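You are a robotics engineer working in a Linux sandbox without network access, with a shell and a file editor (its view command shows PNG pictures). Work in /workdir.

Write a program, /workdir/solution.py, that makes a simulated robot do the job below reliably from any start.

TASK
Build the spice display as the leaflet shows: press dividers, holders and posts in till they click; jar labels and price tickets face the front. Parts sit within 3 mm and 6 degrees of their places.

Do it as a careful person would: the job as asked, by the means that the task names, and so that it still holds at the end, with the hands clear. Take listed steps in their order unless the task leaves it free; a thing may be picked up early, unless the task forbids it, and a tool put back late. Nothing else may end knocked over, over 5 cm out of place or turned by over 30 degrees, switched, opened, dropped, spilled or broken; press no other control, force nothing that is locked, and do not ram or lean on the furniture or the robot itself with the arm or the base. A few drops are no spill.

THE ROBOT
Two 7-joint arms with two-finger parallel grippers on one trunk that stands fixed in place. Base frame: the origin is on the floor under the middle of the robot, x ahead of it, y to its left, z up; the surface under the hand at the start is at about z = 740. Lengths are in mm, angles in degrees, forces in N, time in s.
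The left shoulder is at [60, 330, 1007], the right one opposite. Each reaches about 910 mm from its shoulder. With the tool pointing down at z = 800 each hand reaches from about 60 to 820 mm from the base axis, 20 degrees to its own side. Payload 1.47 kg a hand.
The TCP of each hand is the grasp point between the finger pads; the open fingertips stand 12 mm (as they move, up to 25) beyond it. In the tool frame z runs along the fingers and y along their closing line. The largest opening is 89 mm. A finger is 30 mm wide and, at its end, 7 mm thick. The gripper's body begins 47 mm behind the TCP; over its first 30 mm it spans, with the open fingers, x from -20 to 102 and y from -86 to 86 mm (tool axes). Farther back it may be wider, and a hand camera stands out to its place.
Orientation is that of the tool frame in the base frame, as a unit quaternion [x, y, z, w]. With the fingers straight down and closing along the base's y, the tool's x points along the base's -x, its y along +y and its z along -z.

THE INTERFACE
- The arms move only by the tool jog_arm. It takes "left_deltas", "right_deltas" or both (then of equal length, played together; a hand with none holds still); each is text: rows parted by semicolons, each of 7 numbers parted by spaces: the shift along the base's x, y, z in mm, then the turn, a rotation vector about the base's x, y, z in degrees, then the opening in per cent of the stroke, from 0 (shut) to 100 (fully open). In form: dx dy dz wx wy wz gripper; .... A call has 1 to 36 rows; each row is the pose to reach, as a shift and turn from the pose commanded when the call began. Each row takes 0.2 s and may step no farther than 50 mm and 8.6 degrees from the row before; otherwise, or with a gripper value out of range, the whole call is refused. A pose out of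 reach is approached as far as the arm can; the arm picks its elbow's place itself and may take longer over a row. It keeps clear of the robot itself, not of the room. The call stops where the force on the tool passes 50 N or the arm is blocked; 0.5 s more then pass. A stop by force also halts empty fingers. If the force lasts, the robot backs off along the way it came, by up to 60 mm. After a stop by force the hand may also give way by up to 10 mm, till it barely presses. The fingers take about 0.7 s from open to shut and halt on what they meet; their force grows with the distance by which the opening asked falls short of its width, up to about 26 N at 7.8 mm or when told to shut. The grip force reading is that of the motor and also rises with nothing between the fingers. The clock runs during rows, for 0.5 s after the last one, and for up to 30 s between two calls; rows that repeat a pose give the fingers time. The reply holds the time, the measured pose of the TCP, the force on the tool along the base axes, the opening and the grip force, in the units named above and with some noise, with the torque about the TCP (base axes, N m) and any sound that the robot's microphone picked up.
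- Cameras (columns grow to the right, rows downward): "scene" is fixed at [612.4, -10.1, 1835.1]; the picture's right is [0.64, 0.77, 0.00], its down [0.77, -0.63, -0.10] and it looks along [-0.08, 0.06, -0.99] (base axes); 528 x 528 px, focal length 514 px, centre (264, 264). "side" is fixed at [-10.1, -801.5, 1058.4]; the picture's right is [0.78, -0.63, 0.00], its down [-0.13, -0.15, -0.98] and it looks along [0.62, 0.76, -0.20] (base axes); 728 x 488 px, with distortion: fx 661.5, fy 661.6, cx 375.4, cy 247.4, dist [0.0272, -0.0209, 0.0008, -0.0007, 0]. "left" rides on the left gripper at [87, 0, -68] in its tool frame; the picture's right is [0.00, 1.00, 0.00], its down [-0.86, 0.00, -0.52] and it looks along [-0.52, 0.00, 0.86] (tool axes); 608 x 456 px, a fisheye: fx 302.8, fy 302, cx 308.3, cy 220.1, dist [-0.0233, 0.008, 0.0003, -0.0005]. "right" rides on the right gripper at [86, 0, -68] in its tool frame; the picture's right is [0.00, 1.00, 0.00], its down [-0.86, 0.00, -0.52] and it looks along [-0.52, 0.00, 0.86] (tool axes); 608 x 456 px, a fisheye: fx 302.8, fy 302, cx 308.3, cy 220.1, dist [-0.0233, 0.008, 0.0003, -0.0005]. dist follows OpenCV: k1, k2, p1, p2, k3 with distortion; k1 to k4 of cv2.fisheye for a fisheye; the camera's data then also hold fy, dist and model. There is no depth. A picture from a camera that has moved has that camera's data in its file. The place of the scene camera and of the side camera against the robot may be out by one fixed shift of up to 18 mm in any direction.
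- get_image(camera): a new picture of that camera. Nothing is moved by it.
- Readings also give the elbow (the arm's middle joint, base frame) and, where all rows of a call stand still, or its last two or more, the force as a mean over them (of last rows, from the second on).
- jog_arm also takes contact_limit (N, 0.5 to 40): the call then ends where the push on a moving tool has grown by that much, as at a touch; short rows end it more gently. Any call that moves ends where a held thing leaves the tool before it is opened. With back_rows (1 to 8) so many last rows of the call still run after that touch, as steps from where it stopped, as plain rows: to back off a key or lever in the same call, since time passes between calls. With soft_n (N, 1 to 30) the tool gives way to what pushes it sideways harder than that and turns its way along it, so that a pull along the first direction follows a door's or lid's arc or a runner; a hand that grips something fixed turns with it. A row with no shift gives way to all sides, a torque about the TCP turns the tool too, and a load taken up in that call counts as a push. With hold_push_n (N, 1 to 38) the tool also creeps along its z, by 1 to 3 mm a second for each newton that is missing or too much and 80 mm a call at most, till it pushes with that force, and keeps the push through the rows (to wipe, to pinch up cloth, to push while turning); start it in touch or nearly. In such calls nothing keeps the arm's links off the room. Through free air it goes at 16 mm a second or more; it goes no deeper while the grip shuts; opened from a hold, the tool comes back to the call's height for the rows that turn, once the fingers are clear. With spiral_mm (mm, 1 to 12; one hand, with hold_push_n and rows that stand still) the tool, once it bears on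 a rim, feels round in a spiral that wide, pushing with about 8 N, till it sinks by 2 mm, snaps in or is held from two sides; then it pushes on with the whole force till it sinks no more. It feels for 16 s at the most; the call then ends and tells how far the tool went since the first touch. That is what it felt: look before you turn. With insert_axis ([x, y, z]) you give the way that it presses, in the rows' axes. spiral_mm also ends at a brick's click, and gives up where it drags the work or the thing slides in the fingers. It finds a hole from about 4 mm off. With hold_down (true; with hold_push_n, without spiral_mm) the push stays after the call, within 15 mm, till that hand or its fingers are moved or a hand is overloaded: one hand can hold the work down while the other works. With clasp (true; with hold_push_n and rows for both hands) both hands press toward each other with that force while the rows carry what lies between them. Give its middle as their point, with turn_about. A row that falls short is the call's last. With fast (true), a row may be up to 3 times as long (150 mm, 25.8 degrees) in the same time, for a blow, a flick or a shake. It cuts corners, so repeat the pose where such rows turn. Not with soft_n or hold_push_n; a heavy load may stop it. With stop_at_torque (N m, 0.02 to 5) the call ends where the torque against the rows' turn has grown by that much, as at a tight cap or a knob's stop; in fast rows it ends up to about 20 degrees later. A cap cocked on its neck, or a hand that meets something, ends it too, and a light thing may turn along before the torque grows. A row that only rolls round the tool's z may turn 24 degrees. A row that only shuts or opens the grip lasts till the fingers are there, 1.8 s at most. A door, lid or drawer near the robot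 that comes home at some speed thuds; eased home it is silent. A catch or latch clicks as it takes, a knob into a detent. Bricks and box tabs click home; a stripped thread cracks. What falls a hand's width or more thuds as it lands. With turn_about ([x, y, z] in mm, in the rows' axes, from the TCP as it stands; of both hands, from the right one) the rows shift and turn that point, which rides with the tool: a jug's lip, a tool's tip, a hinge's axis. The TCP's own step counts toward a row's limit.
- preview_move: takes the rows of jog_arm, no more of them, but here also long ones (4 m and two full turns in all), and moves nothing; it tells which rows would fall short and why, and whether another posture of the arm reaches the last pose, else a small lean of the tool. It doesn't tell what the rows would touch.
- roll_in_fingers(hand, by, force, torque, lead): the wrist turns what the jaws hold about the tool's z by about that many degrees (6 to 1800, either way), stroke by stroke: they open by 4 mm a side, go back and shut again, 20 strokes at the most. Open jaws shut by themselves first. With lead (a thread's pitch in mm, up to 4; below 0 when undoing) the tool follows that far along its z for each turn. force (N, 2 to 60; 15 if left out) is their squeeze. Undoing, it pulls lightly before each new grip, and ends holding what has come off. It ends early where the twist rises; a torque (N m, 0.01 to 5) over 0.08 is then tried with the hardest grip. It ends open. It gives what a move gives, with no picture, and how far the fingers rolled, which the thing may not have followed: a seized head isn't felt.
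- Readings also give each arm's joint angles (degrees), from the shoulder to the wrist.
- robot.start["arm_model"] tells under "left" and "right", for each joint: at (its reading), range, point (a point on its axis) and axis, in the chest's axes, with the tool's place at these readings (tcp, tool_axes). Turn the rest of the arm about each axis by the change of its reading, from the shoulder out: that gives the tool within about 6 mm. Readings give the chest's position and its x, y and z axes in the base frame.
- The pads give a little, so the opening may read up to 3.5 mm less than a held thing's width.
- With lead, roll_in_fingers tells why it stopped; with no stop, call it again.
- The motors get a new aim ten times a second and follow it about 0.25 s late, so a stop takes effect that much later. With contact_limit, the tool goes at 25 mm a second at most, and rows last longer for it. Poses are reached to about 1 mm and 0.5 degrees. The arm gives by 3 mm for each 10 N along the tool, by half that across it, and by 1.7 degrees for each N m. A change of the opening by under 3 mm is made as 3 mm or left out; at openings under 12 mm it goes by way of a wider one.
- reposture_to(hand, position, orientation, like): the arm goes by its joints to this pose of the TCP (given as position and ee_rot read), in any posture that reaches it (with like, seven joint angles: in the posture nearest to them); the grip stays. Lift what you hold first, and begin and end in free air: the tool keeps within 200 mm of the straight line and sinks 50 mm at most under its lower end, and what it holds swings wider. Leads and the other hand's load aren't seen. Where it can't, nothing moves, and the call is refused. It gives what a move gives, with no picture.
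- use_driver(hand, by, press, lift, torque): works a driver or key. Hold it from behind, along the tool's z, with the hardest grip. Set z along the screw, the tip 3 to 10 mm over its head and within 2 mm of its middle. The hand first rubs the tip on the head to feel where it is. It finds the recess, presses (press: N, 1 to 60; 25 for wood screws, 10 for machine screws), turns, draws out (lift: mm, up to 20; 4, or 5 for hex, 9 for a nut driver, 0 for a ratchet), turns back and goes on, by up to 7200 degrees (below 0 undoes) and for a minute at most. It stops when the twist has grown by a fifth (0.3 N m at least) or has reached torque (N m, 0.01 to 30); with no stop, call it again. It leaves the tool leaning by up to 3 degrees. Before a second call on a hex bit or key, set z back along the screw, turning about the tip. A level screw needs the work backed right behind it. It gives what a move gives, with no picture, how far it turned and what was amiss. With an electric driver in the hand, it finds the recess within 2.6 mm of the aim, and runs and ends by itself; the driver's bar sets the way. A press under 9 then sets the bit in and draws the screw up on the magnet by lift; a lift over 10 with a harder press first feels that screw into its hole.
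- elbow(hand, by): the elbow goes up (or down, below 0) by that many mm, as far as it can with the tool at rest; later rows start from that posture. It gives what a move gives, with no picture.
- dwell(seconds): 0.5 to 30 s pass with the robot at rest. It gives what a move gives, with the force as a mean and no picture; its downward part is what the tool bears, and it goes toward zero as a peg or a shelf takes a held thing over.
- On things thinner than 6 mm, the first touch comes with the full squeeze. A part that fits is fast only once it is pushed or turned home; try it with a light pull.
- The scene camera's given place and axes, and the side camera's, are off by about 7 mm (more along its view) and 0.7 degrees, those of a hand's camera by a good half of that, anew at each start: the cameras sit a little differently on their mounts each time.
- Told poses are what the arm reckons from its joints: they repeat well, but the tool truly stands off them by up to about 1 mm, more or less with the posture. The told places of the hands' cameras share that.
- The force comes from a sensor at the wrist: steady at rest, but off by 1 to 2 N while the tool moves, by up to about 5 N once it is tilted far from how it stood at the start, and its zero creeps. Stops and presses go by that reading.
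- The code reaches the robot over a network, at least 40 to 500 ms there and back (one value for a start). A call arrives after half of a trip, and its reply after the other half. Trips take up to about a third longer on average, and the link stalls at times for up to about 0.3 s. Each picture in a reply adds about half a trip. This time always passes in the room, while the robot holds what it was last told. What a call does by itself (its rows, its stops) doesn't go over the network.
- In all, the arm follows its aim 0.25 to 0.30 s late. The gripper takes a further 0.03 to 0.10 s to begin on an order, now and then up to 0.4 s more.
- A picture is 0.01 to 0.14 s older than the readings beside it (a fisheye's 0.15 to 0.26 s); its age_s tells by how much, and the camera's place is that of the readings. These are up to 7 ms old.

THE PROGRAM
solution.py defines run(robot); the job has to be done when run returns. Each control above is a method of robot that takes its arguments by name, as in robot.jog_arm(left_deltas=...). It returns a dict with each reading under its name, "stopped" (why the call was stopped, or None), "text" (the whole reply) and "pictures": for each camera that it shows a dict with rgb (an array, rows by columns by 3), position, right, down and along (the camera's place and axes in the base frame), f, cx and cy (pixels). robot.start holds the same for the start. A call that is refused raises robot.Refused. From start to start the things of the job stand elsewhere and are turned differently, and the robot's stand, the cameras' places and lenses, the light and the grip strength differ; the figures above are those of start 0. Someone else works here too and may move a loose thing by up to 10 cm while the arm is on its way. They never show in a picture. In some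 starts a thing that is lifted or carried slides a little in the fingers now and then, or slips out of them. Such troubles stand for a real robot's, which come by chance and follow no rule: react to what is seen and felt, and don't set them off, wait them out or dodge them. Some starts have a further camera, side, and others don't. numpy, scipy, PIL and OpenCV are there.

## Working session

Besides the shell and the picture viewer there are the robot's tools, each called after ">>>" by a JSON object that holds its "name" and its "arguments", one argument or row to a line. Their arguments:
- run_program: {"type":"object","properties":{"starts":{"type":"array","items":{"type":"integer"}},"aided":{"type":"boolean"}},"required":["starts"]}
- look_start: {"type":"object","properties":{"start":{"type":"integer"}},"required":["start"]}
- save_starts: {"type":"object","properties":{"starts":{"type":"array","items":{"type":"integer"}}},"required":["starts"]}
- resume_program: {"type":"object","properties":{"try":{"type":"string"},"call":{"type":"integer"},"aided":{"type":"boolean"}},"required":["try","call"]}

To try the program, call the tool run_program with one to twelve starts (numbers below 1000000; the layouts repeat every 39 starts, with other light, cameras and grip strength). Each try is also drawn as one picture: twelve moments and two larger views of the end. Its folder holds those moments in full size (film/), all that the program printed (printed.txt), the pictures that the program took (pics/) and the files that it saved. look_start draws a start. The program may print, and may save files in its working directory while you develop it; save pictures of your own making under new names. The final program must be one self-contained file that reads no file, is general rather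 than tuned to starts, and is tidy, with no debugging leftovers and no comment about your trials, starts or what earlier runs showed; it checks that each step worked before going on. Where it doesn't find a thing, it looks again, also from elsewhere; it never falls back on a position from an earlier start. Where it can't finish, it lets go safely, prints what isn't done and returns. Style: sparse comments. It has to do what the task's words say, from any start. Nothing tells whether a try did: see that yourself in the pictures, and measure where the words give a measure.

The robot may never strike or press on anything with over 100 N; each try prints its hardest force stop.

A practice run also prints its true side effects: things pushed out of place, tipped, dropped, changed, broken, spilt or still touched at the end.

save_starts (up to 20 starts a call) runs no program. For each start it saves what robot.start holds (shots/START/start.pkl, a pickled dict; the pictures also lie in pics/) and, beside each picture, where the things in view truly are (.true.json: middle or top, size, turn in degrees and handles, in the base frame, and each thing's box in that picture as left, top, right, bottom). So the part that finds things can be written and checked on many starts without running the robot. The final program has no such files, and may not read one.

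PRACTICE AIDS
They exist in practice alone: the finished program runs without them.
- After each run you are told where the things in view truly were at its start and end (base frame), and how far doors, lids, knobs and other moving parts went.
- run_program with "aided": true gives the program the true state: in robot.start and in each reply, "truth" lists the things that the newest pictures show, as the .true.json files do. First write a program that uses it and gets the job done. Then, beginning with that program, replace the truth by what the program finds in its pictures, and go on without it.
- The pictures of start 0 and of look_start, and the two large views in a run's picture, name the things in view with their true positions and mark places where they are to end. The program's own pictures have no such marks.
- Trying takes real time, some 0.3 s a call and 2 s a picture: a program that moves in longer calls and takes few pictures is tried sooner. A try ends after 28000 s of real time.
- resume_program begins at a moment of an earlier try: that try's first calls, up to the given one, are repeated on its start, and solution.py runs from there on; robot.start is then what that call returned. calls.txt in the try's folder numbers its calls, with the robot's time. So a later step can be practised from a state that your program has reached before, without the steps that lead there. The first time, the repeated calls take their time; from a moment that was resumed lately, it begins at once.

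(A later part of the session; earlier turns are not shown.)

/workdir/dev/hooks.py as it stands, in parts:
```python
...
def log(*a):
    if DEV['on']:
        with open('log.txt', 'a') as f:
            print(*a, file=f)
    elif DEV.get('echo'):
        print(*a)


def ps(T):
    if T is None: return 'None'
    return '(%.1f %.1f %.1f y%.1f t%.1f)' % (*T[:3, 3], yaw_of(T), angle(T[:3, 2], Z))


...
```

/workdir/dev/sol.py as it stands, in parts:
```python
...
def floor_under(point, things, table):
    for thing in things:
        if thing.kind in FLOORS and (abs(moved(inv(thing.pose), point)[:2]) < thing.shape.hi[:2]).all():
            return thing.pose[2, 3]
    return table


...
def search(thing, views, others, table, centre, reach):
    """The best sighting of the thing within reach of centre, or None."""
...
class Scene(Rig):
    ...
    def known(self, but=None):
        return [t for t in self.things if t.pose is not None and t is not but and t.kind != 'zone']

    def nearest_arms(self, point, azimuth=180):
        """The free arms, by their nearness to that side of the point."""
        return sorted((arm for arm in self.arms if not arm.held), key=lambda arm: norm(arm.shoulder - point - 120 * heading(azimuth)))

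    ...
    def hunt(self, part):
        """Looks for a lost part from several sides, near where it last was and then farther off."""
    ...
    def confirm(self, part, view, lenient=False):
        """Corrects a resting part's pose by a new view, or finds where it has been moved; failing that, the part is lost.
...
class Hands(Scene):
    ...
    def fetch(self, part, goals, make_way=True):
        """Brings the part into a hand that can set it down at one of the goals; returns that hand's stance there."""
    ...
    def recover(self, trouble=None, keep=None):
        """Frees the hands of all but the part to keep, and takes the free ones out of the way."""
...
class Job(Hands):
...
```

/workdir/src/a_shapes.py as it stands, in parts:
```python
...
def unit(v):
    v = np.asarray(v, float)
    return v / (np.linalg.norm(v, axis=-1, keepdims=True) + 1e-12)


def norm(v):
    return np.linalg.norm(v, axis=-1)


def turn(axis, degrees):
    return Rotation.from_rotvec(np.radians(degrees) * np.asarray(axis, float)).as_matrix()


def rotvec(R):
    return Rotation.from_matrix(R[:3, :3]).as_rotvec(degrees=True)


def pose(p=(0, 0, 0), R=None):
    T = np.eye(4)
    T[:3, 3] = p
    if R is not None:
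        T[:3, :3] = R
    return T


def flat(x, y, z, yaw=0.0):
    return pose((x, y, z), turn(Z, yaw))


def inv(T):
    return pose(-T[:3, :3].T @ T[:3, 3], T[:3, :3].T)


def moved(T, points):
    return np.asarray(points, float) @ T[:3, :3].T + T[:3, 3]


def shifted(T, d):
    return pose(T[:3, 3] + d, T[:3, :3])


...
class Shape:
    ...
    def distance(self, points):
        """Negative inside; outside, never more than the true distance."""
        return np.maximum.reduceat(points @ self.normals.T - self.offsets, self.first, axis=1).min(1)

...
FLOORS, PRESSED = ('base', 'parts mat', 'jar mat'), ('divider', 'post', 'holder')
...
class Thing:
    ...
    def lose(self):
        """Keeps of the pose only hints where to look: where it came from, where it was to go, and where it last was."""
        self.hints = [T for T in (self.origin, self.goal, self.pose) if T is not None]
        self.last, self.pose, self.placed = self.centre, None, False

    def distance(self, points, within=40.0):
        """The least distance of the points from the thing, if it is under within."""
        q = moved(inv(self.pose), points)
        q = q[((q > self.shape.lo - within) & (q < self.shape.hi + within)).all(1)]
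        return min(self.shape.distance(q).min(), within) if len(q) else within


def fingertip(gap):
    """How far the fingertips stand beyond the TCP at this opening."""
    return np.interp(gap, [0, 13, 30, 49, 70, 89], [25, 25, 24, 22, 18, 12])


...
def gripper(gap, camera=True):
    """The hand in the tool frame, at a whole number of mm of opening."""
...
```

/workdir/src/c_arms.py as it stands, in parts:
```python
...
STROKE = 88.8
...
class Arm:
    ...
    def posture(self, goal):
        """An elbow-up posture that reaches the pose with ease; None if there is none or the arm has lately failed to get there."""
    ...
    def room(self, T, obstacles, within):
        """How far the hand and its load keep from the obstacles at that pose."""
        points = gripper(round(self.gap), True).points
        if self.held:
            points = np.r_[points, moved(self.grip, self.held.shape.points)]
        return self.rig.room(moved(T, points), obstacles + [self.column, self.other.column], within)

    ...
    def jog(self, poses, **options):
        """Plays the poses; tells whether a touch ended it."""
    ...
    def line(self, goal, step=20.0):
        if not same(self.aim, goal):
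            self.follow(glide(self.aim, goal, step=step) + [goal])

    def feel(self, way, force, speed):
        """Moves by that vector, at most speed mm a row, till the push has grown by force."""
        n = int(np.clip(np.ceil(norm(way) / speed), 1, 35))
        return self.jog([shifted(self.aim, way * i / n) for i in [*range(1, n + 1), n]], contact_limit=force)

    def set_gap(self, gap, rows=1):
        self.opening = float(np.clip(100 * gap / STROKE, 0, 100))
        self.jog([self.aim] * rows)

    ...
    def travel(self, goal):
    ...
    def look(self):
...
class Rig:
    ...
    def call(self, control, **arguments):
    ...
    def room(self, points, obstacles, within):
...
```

```bash
cd /workdir && cat src/c_arms.py
```

```text
# ---------------------------------------------------------------- arms

CAMERA = np.array([86.4, 0, -68])
STROKE = 88.8
LINK_RADII, AMPLE, ARMS_APART = (65, 62, 50, 44), 8, 28
LINK_SHAPES = [Shape([rod(r, -.6 * r, length)], 40) for r, length in zip(LINK_RADII, (330, 380, 150, 20))]
COLUMN = Shape([rod(75, -270, 75)], 40)


class Slipped(Trouble):
    """The part that an arm held has left the fingers."""

    def __init__(self, arm):
        super().__init__(f'the {arm.held} slipped out of the fingers')
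        self.arm = arm


def eased(length, top):
    """Fractions of a way, one a row, with steps that grow to top and shrink again."""
    n = 1
    while (steps := np.minimum(np.minimum(np.arange(1, n + 1), np.arange(n, 0, -1)) / 3, 1)).sum() * top < length:
        n += 1
    return np.cumsum(steps) / steps.sum()


def same(a, b):
    return norm((a - b)[:3, 3]) < .3 and norm(rotvec(a @ inv(b))) < .2


def glide(a, b, laps=0, step=40.0):
    """Poses along the line from a to b; laps adds whole turns about the vertical."""
    relative = b[:3, :3] @ a[:3, :3].T
    twist = yaw_of(relative)
    swing = rotvec(relative @ turn(Z, -twist))
    twist += 360 * laps
    shift = b[:3, 3] - a[:3, 3]
    rows = max(norm(shift) / step, np.hypot(twist, norm(swing)) / 7.8)
    return [pose(a[:3, 3] + t * shift, turn(swing, t) @ turn(Z, t * twist) @ a[:3, :3]) for t in eased(rows, 1)]


class Arm:
    def __init__(self, rig, side):
        self.rig, self.side = rig, side
        start = rig.robot.start
        model = start['arm_model'][side]
        chest = pose(start['chest position'], np.array(start['chest axes']).T)
        self.zero, self.limits = np.radians(model['at']), np.radians(model['range'])
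        self.pivots, self.axes = moved(chest, model['point']), unit(np.array(model['axis']) @ chest[:3, :3].T)
        self.tool = chest @ pose(model['tcp'], Rotation.from_matrix(np.array(model['tool_axes']).T).as_matrix())
        self.cross = np.array([np.cross(np.eye(3), a) for a in self.axes])
        self.square = self.cross @ self.cross
        self.shoulder = self.pivots[1]
        self.outward = np.sign(self.shoulder[1])
        self.home = pose(self.shoulder + (440, 70 * self.outward, 10), tool_axes(180))
        self.column = Thing('column', pose(self.shoulder), shape=COLUMN)
        self.opening, self.barred = 100.0, []
        self.aim = self.held = self.grip = self.width = self.mount = None
        self.white, self.sag = np.full(3, 170.0), np.zeros(3)

    def read(self, reply):
        value = lambda name: np.array(reply[f'{self.side}_{name}'], float)
        self.pose = pose(value('position'), Rotation.from_quat(value('ee_rot')).as_matrix())
        self.q, self.gap = np.radians(value('joint angles')), float(value('finger_gap'))
        self.force = value('contact_force')
        if self.aim is None:
            self.aim = self.pose
        if self.held:
            self.held.pose = self.pose @ self.grip

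    @property
    def other(self):
        return next(arm for arm in self.rig.arms if arm is not self)

    # Kinematics

    def forward(self, q):
        d = (q - self.zero)[:, None, None]
        steps = np.eye(3) + np.sin(d) * self.cross + (1 - np.cos(d)) * self.square
        R, t, pivots, axes = np.eye(3), np.zeros(3), np.empty((7, 3)), np.empty((7, 3))
        for i in range(7):
            pivots[i], axes[i] = R @ self.pivots[i] + t, R @ self.axes[i]
            R = R @ steps[i]
            t = pivots[i] - R @ self.pivots[i]
        return pose(t, R) @ self.tool, pivots, axes

    def solve(self, goal, q, upright=False):
        """Joint angles for the pose by least motion from q, as the controller finds them, or None."""
        for _ in range(25 if upright else 8):
            T, pivots, axes = self.forward(q)
            M = goal[:3, :3] @ T[:3, :3].T
            error = np.r_[(goal[:3, 3] - T[:3, 3]) / 300, (M - M.T)[[2, 0, 1], [1, 2, 0]] / 2]
            if norm(error) < 1.5e-3:
                return q
            J = np.r_[np.cross(axes, T[:3, 3] - pivots).T / 300, axes.T]
            J[:, 2] *= .3 if upright else 1
            step = J.T @ np.linalg.solve(J @ J.T + 1e-4 * np.eye(6), error)
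            step[2] *= .3 if upright else 1
            q = q + step * min(1, .45 / abs(step).max())
        return None

    def slack(self, q):
        """Degrees to spare from the joints' limits, the stretched elbow and the straight wrist."""
        inside = np.minimum(q - self.limits[:, 0], self.limits[:, 1] - q).min()
        return min(np.degrees(inside), 2 * (np.degrees(q[3]) - 38), np.degrees(q[5]))

    def posture(self, goal):
        """An elbow-up posture that reaches the pose with ease; None if there is none or the arm has lately failed to get there."""
        for T in self.barred:
            if norm((T - goal)[:2, 3]) < 35 and angle(T[:3, 2], goal[:3, 2]) < 8 and angle(T[:3, 0], goal[:3, 0]) < 40:
                return None
        wrist = goal[:3, 3] - 247 * goal[:3, 2] - self.shoulder
        if norm(wrist) > 725 or norm(wrist[:2]) < 170:
            return None
        q = np.radians([0, 20, 0, 95, 0, 65, 0])
        q[0] = np.arctan2(wrist[1], wrist[0]) * self.axes[0, 2]
        T, _, axes = self.forward(q)
        q[6] = np.radians(yaw_of(T[:3, :3].T @ goal[:3, :3])) * np.sign(axes[6] @ T[:3, 2])
        q = self.solve(goal, q, upright=True)
        if q is not None:
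            q[6] = np.radians(wrap(np.degrees(q[6])))
        return q if q is not None and self.slack(q) > 14 else None

    def joints(self, q):
        T, pivots, _ = self.forward(q)
        return np.r_[pivots[[1, 3, 4, 6]], [T[:3, 3] - 160 * T[:3, 2]]]

    def bodies(self, camera=True):
        """The hand and the links as things."""
        joints = self.joints(self.q)
        things = [Thing('hand', self.pose, shape=gripper(round(self.gap), camera))]
        for a, b, shape in zip(joints, joints[1:], LINK_SHAPES):
            R = Rotation.align_vectors([b - a], [Z])[0].as_matrix()
            things.append(Thing('link', pose(a, R), shape=shape))
        return things

    # Clearance

    def link_room(self, q, obstacles):
        """How far the links keep from the obstacles, up to ample."""
        joints = self.joints(q)
        lines = [np.linspace(a, b, int(norm(b - a) // 40) + 2) for a, b in zip(joints, joints[1:])]
        links = [t for t in obstacles if t.shape in LINK_SHAPES[:3]]
        return min([self.rig.room(line, obstacles, r + AMPLE) - r for line, r in zip(lines, LINK_RADII)]
                   + [t.distance(line, r + ARMS_APART + AMPLE) - r - ARMS_APART for line, r in zip(lines[:3], LINK_RADII) for t in links])

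    def room(self, T, obstacles, within):
        """How far the hand and its load keep from the obstacles at that pose."""
        points = gripper(round(self.gap), True).points
        if self.held:
            points = np.r_[points, moved(self.grip, self.held.shape.points)]
        return self.rig.room(moved(T, points), obstacles + [self.column, self.other.column], within)

    def obstacles(self):
        """All that is known to be about, and lost parts where they may have come to stand."""
        guessed = [Thing(t.kind, T) for t in self.rig.things if t.pose is None for T in (t.origin, t.goal) if T is not None]
        return [t for t in self.rig.things if t.pose is not None and t is not self.held] + guessed + self.other.bodies()

    def route(self, goal, margin=14):
        """The poses of the lowest way up, across and down to the goal that the arm can follow, or None."""
        obstacles, start = self.obstacles(), self.aim
        margins = (min(self.room(start, obstacles, 5), 5) - 1, margin, min(self.room(goal, obstacles, 5), 5) - 1)
        level = lambda T, z: shifted(T, max(z - T[2, 3], 0) * Z)
        lowest = min(start[2, 3], goal[2, 3])
        if not self.held and norm((goal - start)[:2, 3]) > 60:
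            lowest = max(lowest, self.rig.table + 135)
        for draw, rise, laps in itertools.product((0, 70, 160), (0, 15, 30, 50, 75, 105, 140, 190, 250), (0, 1, -1)):
            z = lowest + rise
            a, b = level(start, z), level(goal, z)
            if abs(yaw_of(b[:3, :3] @ a[:3, :3].T) + 360 * laps) > 350:
                continue
            across = glide(a, b, laps, 25 if draw else 40)
            for t, T in zip(np.linspace(0, 1, len(across) + 1)[1:], across):
                T[:2, 3] += draw * np.sin(np.pi * t) * unit((self.shoulder - T[:3, 3])[:2])
            legs = [glide(start, a, step=20), across, glide(b, goal, step=20)]
            if self.passable(legs, margins, obstacles):
                return [T for leg, first in zip(legs, (start, a, b)) if not same(first, leg[-1]) for T in leg + leg[-1:]]
        return None

    def passable(self, legs, margins, obstacles):
        if any(self.room(leg[-1], obstacles, max(margins)) < max(margins) for leg in legs[:-1]):
            return False
        q, postures, least = self.q, [], min(5, self.slack(self.q) - .5)
        for T in itertools.chain(*legs):
            q = self.solve(T, q)
            if q is None or self.slack(q) < least:
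                return False
            postures.append(q)
        before = self.pose
        for leg, margin in zip(legs, margins):
            for T in leg:
                if any(self.room(U, obstacles, margin + 1) < margin for U in (T, shifted(T, (before - T)[:3, 3] / 2))):
                    return False
                before = T
        least = self.link_room(self.q, obstacles) - 2
        return all(self.link_room(q, obstacles) >= least for q in postures[::-2])

    # Motion

    def jog(self, poses, **options):
        """Plays the poses; tells whether a touch ended it."""
        rows = [np.r_[T[:3, 3] - self.aim[:3, 3], rotvec(T[:3, :3] @ self.aim[:3, :3].T), self.opening] for T in poses]
        text = ';'.join(' '.join(f'{v:.3f}' for v in row) for row in rows)
        stopped = self.rig.call('jog_arm', **{f'{self.side}_deltas': text}, **options)['stopped']
        # The arm comes to rest up to a millimetre off its aim, so the aim is only eased toward the reading.
        off, turned = (self.pose - poses[-1])[:3, 3], rotvec(self.pose @ inv(poses[-1]))
        self.aim = self.pose
        if not stopped and norm(off) < 1.8 and norm(turned) < 1.2:
            self.aim = pose(poses[-1][:3, 3] + off / 4, turn(turned, .25) @ poses[-1][:3, :3])
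        elif not stopped and 'contact_limit' in options and norm(self.force) > 7:
            self.aim = poses[-1]
            return self.jog([self.pose] * 2) or True
        if self.held and ('left the tool' in (stopped or '') or self.gap < self.width - 5):
            raise Slipped(self)
        if stopped and not options:
            raise Trouble(stopped)
        return bool(stopped)

    def follow(self, poses):
        while poses:
            n = next((i for i, T in enumerate(poses[:36]) if norm(rotvec(T @ inv(self.aim))) > 170), 36)
            part, poses = poses[:n], poses[n:]
            self.jog(part)
            if norm(part[-1][:3, 3] - self.pose[:3, 3]) > 15 or norm(rotvec(part[-1] @ inv(self.pose))) > 5:
                raise Trouble(f'the {self.side} arm fell short')

    def line(self, goal, step=20.0):
        if not same(self.aim, goal):
            self.follow(glide(self.aim, goal, step=step) + [goal])

    def feel(self, way, force, speed):
        """Moves by that vector, at most speed mm a row, till the push has grown by force."""
        n = int(np.clip(np.ceil(norm(way) / speed), 1, 35))
        return self.jog([shifted(self.aim, way * i / n) for i in [*range(1, n + 1), n]], contact_limit=force)

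    def set_gap(self, gap, rows=1):
        self.opening = float(np.clip(100 * gap / STROKE, 0, 100))
        self.jog([self.aim] * rows)

    def straighten(self):
        """Brings the elbow back over the arm's line; the tool may sway, so this needs free air."""
        like = self.posture(self.pose)
        if like is not None and abs(like - self.q).max() > np.radians(20):
            self.rig.call('reposture_to', hand=self.side, position=self.pose[:3, 3].tolist(), like=np.degrees(like).tolist(),
                          orientation=Rotation.from_matrix(self.pose[:3, :3]).as_quat().tolist())
            self.aim = self.pose

    def tidy(self):
        if self.held or abs(self.q[2]) < np.radians(45):
            return
        like = self.posture(self.pose)
        if like is None or abs(like - self.q).max() > np.radians(80) or self.room(self.pose, self.obstacles(), 60) < 60:
            self.park()
        else:
            self.straighten()

    def travel(self, goal):
        if not self.other.held and norm((goal - self.other.pose)[:2, 3]) < 125:
            self.other.park()
        self.tidy()
        way = self.route(goal)
        for arm in (self.other, self):
            if way is None and not arm.parked() and (arm is self or not arm.held):
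                arm.park()
                way = self.route(goal)
        try:
            if (way := way if way is not None else self.route(goal, 8)) is None:
                raise Trouble(f'the {self.side} arm has no free way')
            self.follow(way)
        except Trouble as trouble:
            self.barred += [goal] * (not isinstance(trouble, Slipped))
            raise

    def parked(self):
        return norm(self.pose[:3, 3] - self.home[:3, 3]) < 20

    def go_home(self):
        for goal in (self.home, pose(self.home[:3, 3], self.pose[:3, :3])):
            if (way := self.route(goal)) is not None:
                self.follow(way)
                self.straighten()
                return True
        return False

    def back_off(self):
        """Moves a little in whichever direction gains most room; tells whether any was free."""
        obstacles = self.obstacles()
        margin = min(self.room(self.aim, obstacles, 5), 5) - 1
        goals = [shifted(self.aim, 70 * unit(d)) for d in itertools.product((0, -1, 1), (self.outward, 0), (1, 0, -1)) if any(d)]
        free = [T for T in goals if self.passable([glide(self.aim, T, step=15)], [margin], obstacles)]
        if free:
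            self.line(max(free, key=lambda T: self.room(T, obstacles, 50) - norm((T - self.home)[:3, 3]) / 3))
        return bool(free)

    def park(self):
        for _ in range(4):
            if self.go_home():
                return
            if (self.other.held or self.other.parked() or not self.other.go_home()) and not self.back_off():
                if self.pose[2, 3] > self.home[2, 3] or self.feel(40 * Z, 8, 5):
                    break
        raise Trouble(f'the {self.side} arm has no free way home')

    # Camera

    def look(self):
        view = View(self.rig.picture(self.side))
        view.anchor = pose(self.pose[:3, 3], view.pose[:3, :3])
        if self.mount is None:
            self.mount = inv(view.anchor) @ view.pose
        view.pose, view.white = view.anchor @ self.mount, self.white
        view.blockers = self.bodies(camera=False) + self.other.bodies()
        note('look', self, view)  #dev
        return view

    def viewpoint(self, target, azimuth, elevation, distance, lean):
        """The tool pose that puts the camera on that side of the target, the fingers leaning toward it."""
        eye = target + distance * (np.cos(np.radians(elevation)) * heading(azimuth) + np.sin(np.radians(elevation)) * Z)
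        R = tool_axes(azimuth + 180, lean)
        return pose(eye - R @ CAMERA, R)

    def watch(self, target, azimuths, elevation=55, distance=230, stray=60, fresh=False, part=None, points=None):
        """Looks at the target from as near to one of the azimuths as is free and shows those points of the part."""
        @functools.cache
        def misplaced(*eye):
            d = eye - target
            off = min(abs(wrap(np.degrees(np.arctan2(d[1], d[0])) - a)) for a in azimuths) * (elevation < 85)
            hidden = 1 - unhidden(np.array(eye), moved(part.pose, points), solid).mean() if part else 0
            return off / 15 + 9 * (off > stray + 1) + abs(90 - angle(d, Z) - elevation) / 8 + abs(norm(d) - distance) / 40 + 9 * hidden

        def misfit(T):
            eye = moved(T, CAMERA)
            return misplaced(*eye.round()) + (angle(target - eye, T[:3, :3] @ (-.42, 0, .91)) / 20) ** 2

        self.tidy()
        obstacles, tries = self.obstacles(), 0
        solid = [t for t in obstacles if t.kind != 'zone' and t is not part]
        obstacles += [Thing(t.kind, shifted(t.pose, h * Z), shape=t.shape) for t in self.other.bodies() for h in (-20, 45)]
        options = [] if fresh else [(misfit(self.pose) - 1.2, self.pose)]
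        for centre, da, de, dd, aim in itertools.product(azimuths, range(-stray, stray + 1, 15), (0, -10, 12, 25),
                                                         (0, 45, 100), (10, 25, 40)):
            lean = 90 - (elevation + de) - aim
            if elevation + de <= 90 and -30 <= lean <= 50:
                T = self.viewpoint(target, centre + da, elevation + de, distance + dd, lean)
                options.append((misfit(T) + abs(da) / 60 + abs(lean) / 40 + norm(rotvec(T @ inv(self.pose))) / 150, T))
        for cost, T in sorted(options, key=lambda option: option[0]):
            if cost > 15 or tries == 12:
                break
            q = self.q if T is self.pose else self.posture(T)
            if q is None or self.room(T, obstacles, 16) < (8 if T is self.pose else 16) or self.link_room(q, obstacles) < AMPLE:
                continue
            if T is self.pose:
                return self.look()
            if (way := self.route(T)) is not None:
                with contextlib.suppress(Trouble):
                    self.follow(way)
                    return self.look()
            tries += 1
            if tries == 3 and not self.parked() and self.go_home():
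                return self.watch(target, azimuths, elevation, distance, stray, True, part, points)
        return None


class Rig:
    """The robot and what is known of the things round it."""

    def __init__(self, robot):
        self.robot, self.things, self.table, self.clicks = robot, [], 740.0, 0
        self.arms = [Arm(self, side) for side in ('left', 'right')]
        for arm in self.arms:
            arm.read(robot.start)

    def call(self, control, **arguments):
        try:
            reply = getattr(self.robot, control)(**arguments)
        except self.robot.Refused as refusal:
            raise Trouble(f'{control} was refused: {refusal}')
        for arm in self.arms:
            arm.read(reply)
        self.clicks += sum('snap' in line or 'click' in line for line in reply['text'].split('\n') if 'heard' in line)
        note('call', self, control, arguments, reply)  #dev
        return reply

    def picture(self, camera):
        return self.robot.get_image(camera=camera)['pictures'][camera]

    def room(self, points, obstacles, within):
        lo, hi = points.min(0), points.max(0)
        least = min(within, lo[2] - self.table)
        for thing in obstacles:
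            centre = thing.centre
            if norm(centre - np.clip(centre, lo, hi)) < thing.shape.radius + within:
                least = min(least, thing.distance(points, within))
        return least
```

```bash
cd /workdir && cat dev/hooks.py dev/x_cfg.py dev/x_drop.py dev/build.py; ls runs | tail -22; sed -n 1,40p src/b_vision.py
```

```text
# ---------------------------------------------------------------- development hooks
import os, pickle, time, copy
DEV = dict(n=0, calls=0, truth=None, t=0, on=os.path.basename(os.getcwd()) != 'workdir', rig=None, wall=time.time())
np.set_printoptions(suppress=True, linewidth=200)


def log(*a):
    if DEV['on']:
        with open('log.txt', 'a') as f:
            print(*a, file=f)
    elif DEV.get('echo'):
        print(*a)


def ps(T):
    if T is None: return 'None'
    return '(%.1f %.1f %.1f y%.1f t%.1f)' % (*T[:3, 3], yaw_of(T), angle(T[:3, 2], Z))


def pt(T):
    return '(%.1f %.1f %.1f y%.0f t%.0f)' % (*T[:3, 3], np.degrees(np.arctan2(-T[0, 1], T[1, 1])), angle(T[:3, 2], -Z))


def freeze(things):
    return [(t.kind, t.colour, None if t.pose is None else t.pose.copy(), t.placed) for t in things]


class Skip(Exception):
    pass


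STEP_LIMIT, RUN_LIMIT = 200, 1600


def note(what, *a):
    if what == 'STEP':
        DEV['until'] = DEV['t'] + STEP_LIMIT
        if DEV['t'] > RUN_LIMIT and DEV['on']: raise Trouble('dev time limit')
    if what == 'call':
        rig, control, arguments, reply = a
        DEV['calls'] += 1; DEV['t'] = reply['t']; DEV['rig'] = rig
        side = arguments.get('hand') or ('left' if 'left_deltas' in arguments else 'right' if 'right_deltas' in arguments else None)
        extra = [l for l in reply['text'].split('\n') if l and not l.startswith(('left_', 'right_', 'chest', 't:', 'left joints', 'right joints', 'stopped'))]
        opts = {k: v for k, v in arguments.items() if 'deltas' not in k and k not in ('hand', 'position', 'orientation', 'like')}
        for arm in rig.arms:
            if arm.side == side or side is None and arm.held:
                log('  #%d t%.0f %s %s %s F%s g%.1f q%s' % (DEV['calls'], reply['t'], control[:3], arm.side[0], pt(arm.pose), arm.force.round(1), arm.gap,
                    np.degrees(arm.q).round().astype(int).tolist()), ' '.join(map(str, opts.values())), (reply['stopped'] or '').split('; the comm')[0].replace('the force on the tool changed by as much as was asked', 'touch').replace('stopped in ', ''), ' '.join(extra))
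        if DEV['on'] and DEV['t'] > DEV.get('until', 1e9):
            for arm in rig.arms: arm.aim = arm.pose
            DEV['until'] = 1e9; raise Skip('dev step limit')
    elif what == 'look':
        arm, view = a
        view.id = DEV['n']; DEV['n'] += 1; DEV['calls'] += 1
        if not DEV['on']: return
        rig = arm.rig if isinstance(arm, Arm) else arm
        name = arm.side if isinstance(arm, Arm) else 'scene'
        d = {k: v for k, v in view.__dict__.items() if k not in ('blockers', 'rgb')}
        d.update(jpg=cv2.imencode('.png', view.rgb)[1], name=name, things=freeze(rig.things), truth=DEV['truth'], table=rig.table,
                 arms=[(x.pose, x.q, x.gap, x.held and rig.things.index(x.held)) for x in rig.arms])
        pickle.dump(d, open('v%03d.pkl' % view.id, 'wb'))
        log('  #%d view %d %s eye %s' % (DEV['calls'], view.id, name, view.eye.round()))
    else:
        if what == 'best' and DEV['on']: pickle.dump((a[0].hints, a[0].last), open('h%03d.pkl' % a[3][-1], 'wb'))
        log(what, *[ps(x) if isinstance(x, np.ndarray) and x.shape == (4, 4) else np.round(x, 2) if isinstance(x, (np.ndarray, float)) else str(x) for x in a])


def _picture(self, camera):
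    reply = self.robot.get_image(camera=camera)
    DEV['truth'] = reply.get('truth')
    return reply['pictures'][camera]


Rig.picture = _picture

_install = Job.install


def _dev_install(self, step):
    try:
        _install(self, step)
    except (Skip, Trouble) as trouble:
        if 'dev time' in str(trouble) or not DEV['on']: raise
        DEV['until'] = 1e9
        print('Not done:', step.name, trouble); log('SKIP', step.name, trouble)
        self.recover(trouble)
        step.done, step.kind = (lambda: True), 'divider'


Job.install = _dev_install

SEED, STEP_LIMIT, RUN_LIMIT = 2, 400, 2100
DROPS = lambda kind, R: int(R.random() < {'divider': .3, 'post': .6, 'holder': .2, 'ticket': .3, 'jar': .4, 'sign': .6}[kind])
KEEP = lambda s: True


# ---- forced drops, for practice only
import re as _re
_START = int(_re.search(r'start(\d+)', os.getcwd()).group(1)) if 'start' in os.getcwd() else 0
_R = np.random.default_rng(_START + SEED)
DEV.update(drops=0, carry=False)
_follow, _travel, _steps, _install2 = Arm.follow, Arm.travel, Job.steps, Job.install


def _dropping(self, poses):
    if self.held and DEV['drops'] > 0 and DEV['carry'] and self.held is DEV['step'].part and (DEV['carry'] == 'align' or _R.random() < .25):
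        DEV['drops'] -= 1
        u = _R.random(); n = len(poses) if u < .35 else int(_R.integers(0, 4)) if u < .6 else int(_R.integers(0, len(poses) + 1))
        _follow(self, poses[:n])
        part, self.held = self.held, None
        log('DROP', part, n, len(poses), ps(part.pose))
        self.set_gap(self.width + 14, 3)
        self.held = part
        DEV['until'] = DEV['t'] + STEP_LIMIT
        raise Slipped(self)
    return _follow(self, poses)


def _travelling(self, goal):
    import sys
    name = sys._getframe(1).f_code.co_name
    DEV['carry'] = self.held and name in ('align', 'hand_over') and name
    try:
        return _travel(self, goal)
    finally:
        DEV['carry'] = False


def _install3(self, step):
    DEV['step'] = step
    DEV['drops'] = DROPS(step.kind, _R)
    return _install2(self, step)


Arm.follow, Arm.travel, Job.install = _dropping, _travelling, _install3
Job.steps = lambda self: [s for s in _steps(self) if KEEP(s)]
# usage: build.py [final] [extra module]   -> /workdir/solution.py (dev build keeps '#dev' lines and appends dev/hooks.py)
import sys, glob, re
final = 'final' in sys.argv
text = ''.join(open(f).read() for f in sorted(glob.glob('/workdir/src/*.py')))
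if final:
    text = ''.join(l for l in text.splitlines(True) if '#dev' not in l)
    assert 'note(' not in text
else:
    text += open('/workdir/dev/hooks.py').read()
    open('/workdir/dev/sol.py', 'w').write(text)
    for f in sys.argv[1:]: text += '\n' + open(f).read()
compile(text, 'solution.py', 'exec')
open('/workdir/solution.py', 'w').write(text)
print(len(text.splitlines()), 'lines')
014_start2
014_start20
014_start24
014_start25
014_start27
014_start28
014_start35
014_start36
015_start11
015_start14
015_start16
015_start23
015_start5
015_start8
016_start15
016_start19
016_start29
016_start3
016_start30
016_start32
016_start34
016_start38


# ---------------------------------------------------------------- pictures

class View:
    """A picture, its camera's place, and the robot's parts that may hide things in it."""

    def __init__(self, picture):
        u, _, vt = np.linalg.svd(np.array([picture[k] for k in ('right', 'down', 'along')], float).T)
        self.pose = pose(picture['position'], u @ vt)
        self.rgb = np.asarray(picture['rgb'], np.uint8)
        self.f = np.array([picture['f'], picture.get('fy', picture['f'])], float)
        self.c = np.array([picture['cx'], picture['cy']], float)
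        self.fisheye = np.r_[picture['dist'][3::-1], 1] if picture.get('model') == 'fisheye' else None
        self.white, self.sag, self.blockers = np.full(3, 170.0), np.zeros(3), []

    @property
    def eye(self):
        return self.pose[:3, 3]

    def project(self, points):
        q = (points - self.eye) @ self.pose[:3, :3]
        if self.fisheye is None:
            return q[..., :2] / np.maximum(q[..., 2:], 1) * self.f + self.c
        r = norm(q[..., :2]) + 1e-9
        t = np.minimum(np.arctan2(r, q[..., 2]), 1.8)
        return q[..., :2] * (t * np.polyval(self.fisheye, t * t) / r)[..., None] * self.f + self.c

    def rays(self, uv):
        xy = (uv - self.c) / self.f
        r = t = norm(xy) + 1e-9
        if self.fisheye is not None:
            for _ in range(5):
                t = r / np.polyval(self.fisheye, t * t)
            xy = xy * (np.tan(t) / r)[..., None]
        return unit(np.concatenate([xy, np.ones_like(xy[..., :1])], -1)) @ self.pose[:3, :3].T

    def on_level(self, uv, z):
        d = self.rays(uv)
        return self.eye + d * ((z - self.eye[2]) / np.minimum(d[..., 2], -1e-3))[..., None]
```

```bash
cd /workdir && for d in runs/015_* runs/016_*; do awk -v d=$d '/^plan .*ticket/ {p=$0; g=$NF} /touch/ && p ~ /ticket/ {t=NR; tl=$0; n=3} n>0 && NR>t {if (n==3 && p ~ /t(8[5-9]|9[0-5])\./ && !(seen[p]++)) {print d, substr(p,1,110); print "    ", substr(tl,1,150); print "    ", substr($0,1,120)} n--}' $d/log.txt; done 2>/dev/null | cut -c1-170 | head -60
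```

```text
runs/015_start11 plan green ticket (501.9 45.4 741.9 y-146.5 t89.9) 8.16 left (490.3 37.7 765.0 y-147 t0) 70 right (548.9 101.7
       #412 t1128 jog l (489.5 36.7 759.1 y-147 t0) F[-0.8 -0.3  0.2] g69.6 q[4, 32, 31, 116, -26, 38, 86] 2.5 row 8 (left hand): touch 
       #413 t1130 jog l (490.5 36.0 764.1 y-147 t0) F[-2.   1.3  8.9] g44.0 q[4, 32, 31, 116, -26, 39, 86]   
runs/015_start23 plan green ticket (512.1 -47.4 758.6 y-0.1 t90.0) 7.26 right (494.2 -47.3 782.6 y-90 t0) 62 right (437.4 -333.
       #307 t856 jog r (494.6 -47.6 779.0 y-90 t0) F[-0.8  0.   0.8] g62.1 q[17, 26, 16, 117, -11, 38, -50] 2.5 row 7 (right hand): touch 
       #308 t857 jog r (497.1 -47.4 782.8 y-90 t1) F[ 1.  -0.3  6.3] g36.0 q[17, 26, 16, 117, -11, 38, -49]   
runs/015_start23 plan green ticket (455.4 -334.4 752.4 y0.2 t90.0) 8.13 right (441.3 -334.3 775.5 y180 t0) 70 left (498.6 -47.4
       #385 t1061 jog r (438.0 -334.6 778.6 y-180 t0) F[-0.2  0.   0.7] g0.0 q[4, 5, -4, 148, 1, 27, -2] 2.5 row 16 (right hand): touch 
       #386 t1065 jog r (405.8 -303.1 776.6 y-180 t0) F[-0.5 -1.   1.2] g0.0 q[6, 0, -2, 154, 0, 25, 4] 4  
runs/015_start5 plan green ticket (483.9 48.4 742.0 y177.9 t89.9) 8.14 left (497.8 47.9 765.1 y178 t0) 70 right (548.2 -47.5 8
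       #314 t865 jog l (498.0 48.6 758.7 y178 t0) F[ 0.1 -0.3  0.1] g70.5 q[45, 29, -12, 117, 10, 36, 24] 2.5 row 8 (left hand): touch 
       #315 t868 jog l (501.0 47.5 766.2 y178 t0) F[-0.2  0.5 11.5] g0.0 q[45, 28, -12, 116, 10, 36, 24]   
runs/015_start5 plan green ticket (520.8 49.8 742.0 y-2.2 t90.0) 8.14 left (506.8 50.2 765.2 y178 t0) 70 right (548.2 -47.5 81
       #340 t935 jog l (507.4 50.1 758.8 y178 t0) F[-0.1 -0.5  0.2] g69.9 q[16, 30, 16, 115, -13, 37, 39] 2.5 row 8 (left hand): touch 
       #341 t938 jog l (509.1 49.4 764.5 y178 t0) F[-0.8  1.6 10.2] g2.0 q[16, 30, 16, 115, -13, 37, 39]   
runs/015_start5 plan green ticket (521.9 61.0 741.4 y177.1 t90.0) 8.14 left (507.9 61.7 764.6 y177 t0) 70 right (548.2 -47.5 8
       #356 t980 jog l (507.9 61.9 758.7 y177 t0) F[-0.4 -0.1  0.4] g70.5 q[8, 31, 24, 116, -20, 37, 41] 2.5 row 8 (left hand): touch 
       #357 t982 jog l (509.5 61.6 763.9 y177 t0) F[-1.9  0.3  9.3] g44.1 q[8, 30, 24, 116, -20, 38, 41]   
runs/016_start38 plan red ticket (457.9 131.9 741.1 y89.7 t90.0) 7.13 left (458.0 149.7 765.5 y180 t0) 62 left (433.2 -110.4 77
       #366 t1027 jog l (458.8 149.4 760.7 y180 t0) F[-1.1  0.4  0.6] g62.0 q[29, 16, -4, 136, 2, 28, 22] 2.5 row 7 (left hand): touch 
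       #367 t1029 jog l (460.7 148.6 765.7 y180 t0) F[-2.5  1.3 10.1] g0.0 q[29, 16, -4, 136, 2, 28, 22]   
runs/016_start38 plan red ticket (459.1 128.4 741.1 y87.8 t90.0) 7.13 left (459.8 146.2 765.4 y178 t0) 62 left (433.2 -110.4 77
       #389 t1103 jog l (460.4 146.0 760.5 y178 t0) F[-1.4  0.7 -0.2] g62.0 q[30, 17, -5, 135, 3, 28, 21] 2.5 row 7 (left hand): touch 
       #390 t1105 jog l (461.8 145.7 765.9 y178 t0) F[-2.6  1.5 10.6] g0.0 q[30, 16, -5, 135, 3, 29, 21]   
runs/016_start38 plan red ticket (459.3 125.0 741.1 y86.4 t90.0) 7.13 left (460.4 142.8 765.5 y176 t0) 62 left (433.2 -110.4 77
       #412 t1181 jog l (460.9 143.0 760.5 y176 t0) F[-1.4  0.3 -0.1] g62.0 q[30, 17, -5, 135, 3, 28, 19] 2.5 row 7 (left hand): touch 
       #413 t1183 jog l (462.7 142.7 765.8 y176 t0) F[-1.6  1.1  9.8] g0.0 q[30, 16, -5, 135, 3, 29, 19]   
runs/016_start38 plan red ticket (458.6 123.6 741.1 y84.7 t90.0) 7.13 left (460.2 141.3 765.5 y175 t0) 62 left (433.2 -110.4 77
       #431 t1246 jog l (461.1 141.8 760.7 y175 t0) F[-1.8  0.5  0. ] g62.0 q[18, 17, 7, 134, -4, 29, 23] 2.5 row 7 (left hand): touch 
       #432 t1248 jog l (462.9 141.6 765.8 y175 t0) F[-1.4  1.6 10. ] g0.0 q[18, 17, 7, 134, -4, 29, 23]   
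```

```bash
cd /workdir && cat > dev/x_pinch.py <<'EOF'

import re as _re
_START = int(_re.search(r'start(\d+)', os.getcwd()).group(1)) if 'start' in os.getcwd() else 0
_R = np.random.default_rng(_START + 5)


def _build(self, steps):
    tickets = [t for t in self.parts if t.kind == 'ticket']
    surfaces = np.roll(['table', 'mat', 'base'], _START)
    for part, surface in zip(tickets, surfaces):
        try:
            if surface == 'mat':
                spot = moved(self.mats['jar mat'].pose, (-128, 0, 0))
                m = self.mats['parts mat']
                spot = moved(m.pose, (-30, 41, 0))
                options = [moved(mm.pose, (x, y, 0)) for mm in self.mats.values() for x in range(-80, 81, 15) for y in range(-70, 71, 14)]
            elif surface == 'base':
                options = [moved(self.base.pose, (-20, 0, 0))]
            else:
                options = [np.r_[moved(self.base.pose, (x, y, 0))[:2], self.table] for x in (-135, -150) for y in (0, 40, -40)]
            others = [t for t in self.known(part) if t.kind not in FLOORS]
            spot = max(options, key=lambda p: min(t.distance(np.array([p + 5 * Z]), 100) for t in others))
            goal = flat(*spot, 0)
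            stance = self.fetch(part, [flat(*(spot + 25 * Z), y) for y in (0, 90, -90, 180)])
            arm = stance.arm
            arm.travel(stance.where @ inv(arm.grip))
            lean = pose(spot + 8 * Z, stance.where[:3, :3] @ turn(Y, 25))
            arm.line(lean @ inv(arm.grip))
            arm.held = None
            arm.set_gap(40, 3)
            arm.line(shifted(arm.aim, 60 * Z))
            part.origin = None
            part.lose(); part.hints = []
            self.hunt(part)
            for trial in range(14):
                if part.pose is None: self.hunt(part)
                if abs(part.pose[2, 0]) < .98:
                    log('NOTFLAT', ps(part.pose)); break
                axis, width = [(Y, 44), (Z, 36)][_R.integers(2)]
                more, depth, close, tilt = _R.choice([6, 22]), _R.choice([-.7, 0, 4, 10]), _R.choice(['shut', 'steps']), _R.choice([0, 25])
                mode = _R.choice(['pinch', 'push', 'drag'], p=[.8, .1, .1])
                if mode != 'pinch': tilt = 0
                c = part.centre
                floor = floor_under(c, self.known(part), self.table)
                where = {self.table: 'table', self.base.pose[2, 3]: 'base'}.get(floor, 'mat')
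                y = unit(part.pose[:3, :3] @ axis * (1, 1, 0))
                def tool(y, c):
                    R = turn(y, tilt) @ np.c_[np.cross(y, -Z), y, -Z]
                    return pose(np.r_[c[:2], floor] - fingertip(width + more) * R[:, 2] + (R[:, 0] * 16 * np.sign(R[2, 0]) * (tilt > 0)), R)
                Ts = [(a, T) for a in self.nearest_arms(c) for T in (tool(y, c), tool(-y, c)) if a.posture(T) is not None
                      and self.room(moved(shifted(T, 4 * Z), gripper(width + more).points), self.known(part), 3) > 1]
                if not Ts:
                    log('NOWAY'); continue
                arm, T = min(Ts, key=lambda o: (o[0] is not arm) * 300 + norm(rotvec(o[1] @ inv(o[0].pose))))
                arm.set_gap(width + more)
                arm.travel(shifted(T, 35 * Z))
                if not self.confirm(part, arm.look(), True): continue
                T = shifted(T, (part.centre - c) * (1, 1, 0)); c = part.centre
                if norm((T - arm.aim)[:2, 3]) > 8: continue
                shift = 0 * Z
                if mode != 'pinch':
                    arm.set_gap(0)
                    home = self.base.centre if where == 'base' else spot
                    s = y * (1 if y @ (home - c) > 0 else -1)
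                    T = shifted(T, (fingertip(0) - fingertip(width + more)) * Z - s * (width / 2 + 12) * (mode == 'push'))
                arm.line(shifted(T, 8 * Z))
                arm.feel(-16 * Z, 2.5, 1)
                z0 = arm.pose[2, 3] - T[2, 3]
                if mode == 'pinch':
                    if depth: arm.jog([shifted(arm.aim, -depth * Z)] * 2)
                    f0 = arm.force[2]
                    gaps = []
                    if close == 'shut':
                        arm.set_gap(0, 3)
                    else:
                        rows = np.arange(width + more - 3.1, width - 6, -3.1)
                        text = ';'.join(f'0 0 0 0 0 0 {100 * g / STROKE:.2f}' for g in [*rows, rows[-1]])
                        arm.opening = 100 * rows[-1] / STROKE
                        self.call('jog_arm', **{f'{arm.side}_deltas': text})
                    g1, f1 = arm.gap, arm.force[2]
                    arm.aim = arm.pose
                    arm.line(shifted(arm.aim, 20 * Z))
                    arm.set_gap(0, 2)
                    g2 = arm.gap
                    log('PINCH', where, width, more, depth, close, tilt, 'z0 %.1f f0 %.1f g1 %.1f f1 %.1f g2 %.1f' % (z0, f0, g1, f1, g2), ps(part.pose))
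                    if g2 > 1:
                        arm.line(shifted(arm.aim, -16 * Z))
                        if g2 < 10: arm.line(pose(arm.aim[:3, 3] + 12 * Z, turn(arm.aim[:3, 0], 20) @ arm.aim[:3, :3]))
                else:
                    force = int(_R.choice([3, 8, 16]))
                    arm.jog([shifted(arm.aim, s * 25 * f) for f in np.clip(np.linspace(-.5, 1, 16), 0, 1)], hold_push_n=force)
                arm.set_gap(70, 2) if mode == 'pinch' else None
                arm.line(shifted(arm.aim, 45 * Z))
                if mode != 'pinch': arm.set_gap(70)
                if not self.confirm(part, arm.look()): self.hunt(part)
                log('AFTER', mode, where, force if mode != 'pinch' else '', 'moved %.1f' % norm(part.centre - c), ps(part.pose))
        except Trouble as trouble:
            log('TROUBLE', trouble)
            self.recover(trouble)


Job.build = _build
EOF
python3 dev/build.py dev/x_pinch.py
```

```text
2406 lines
```

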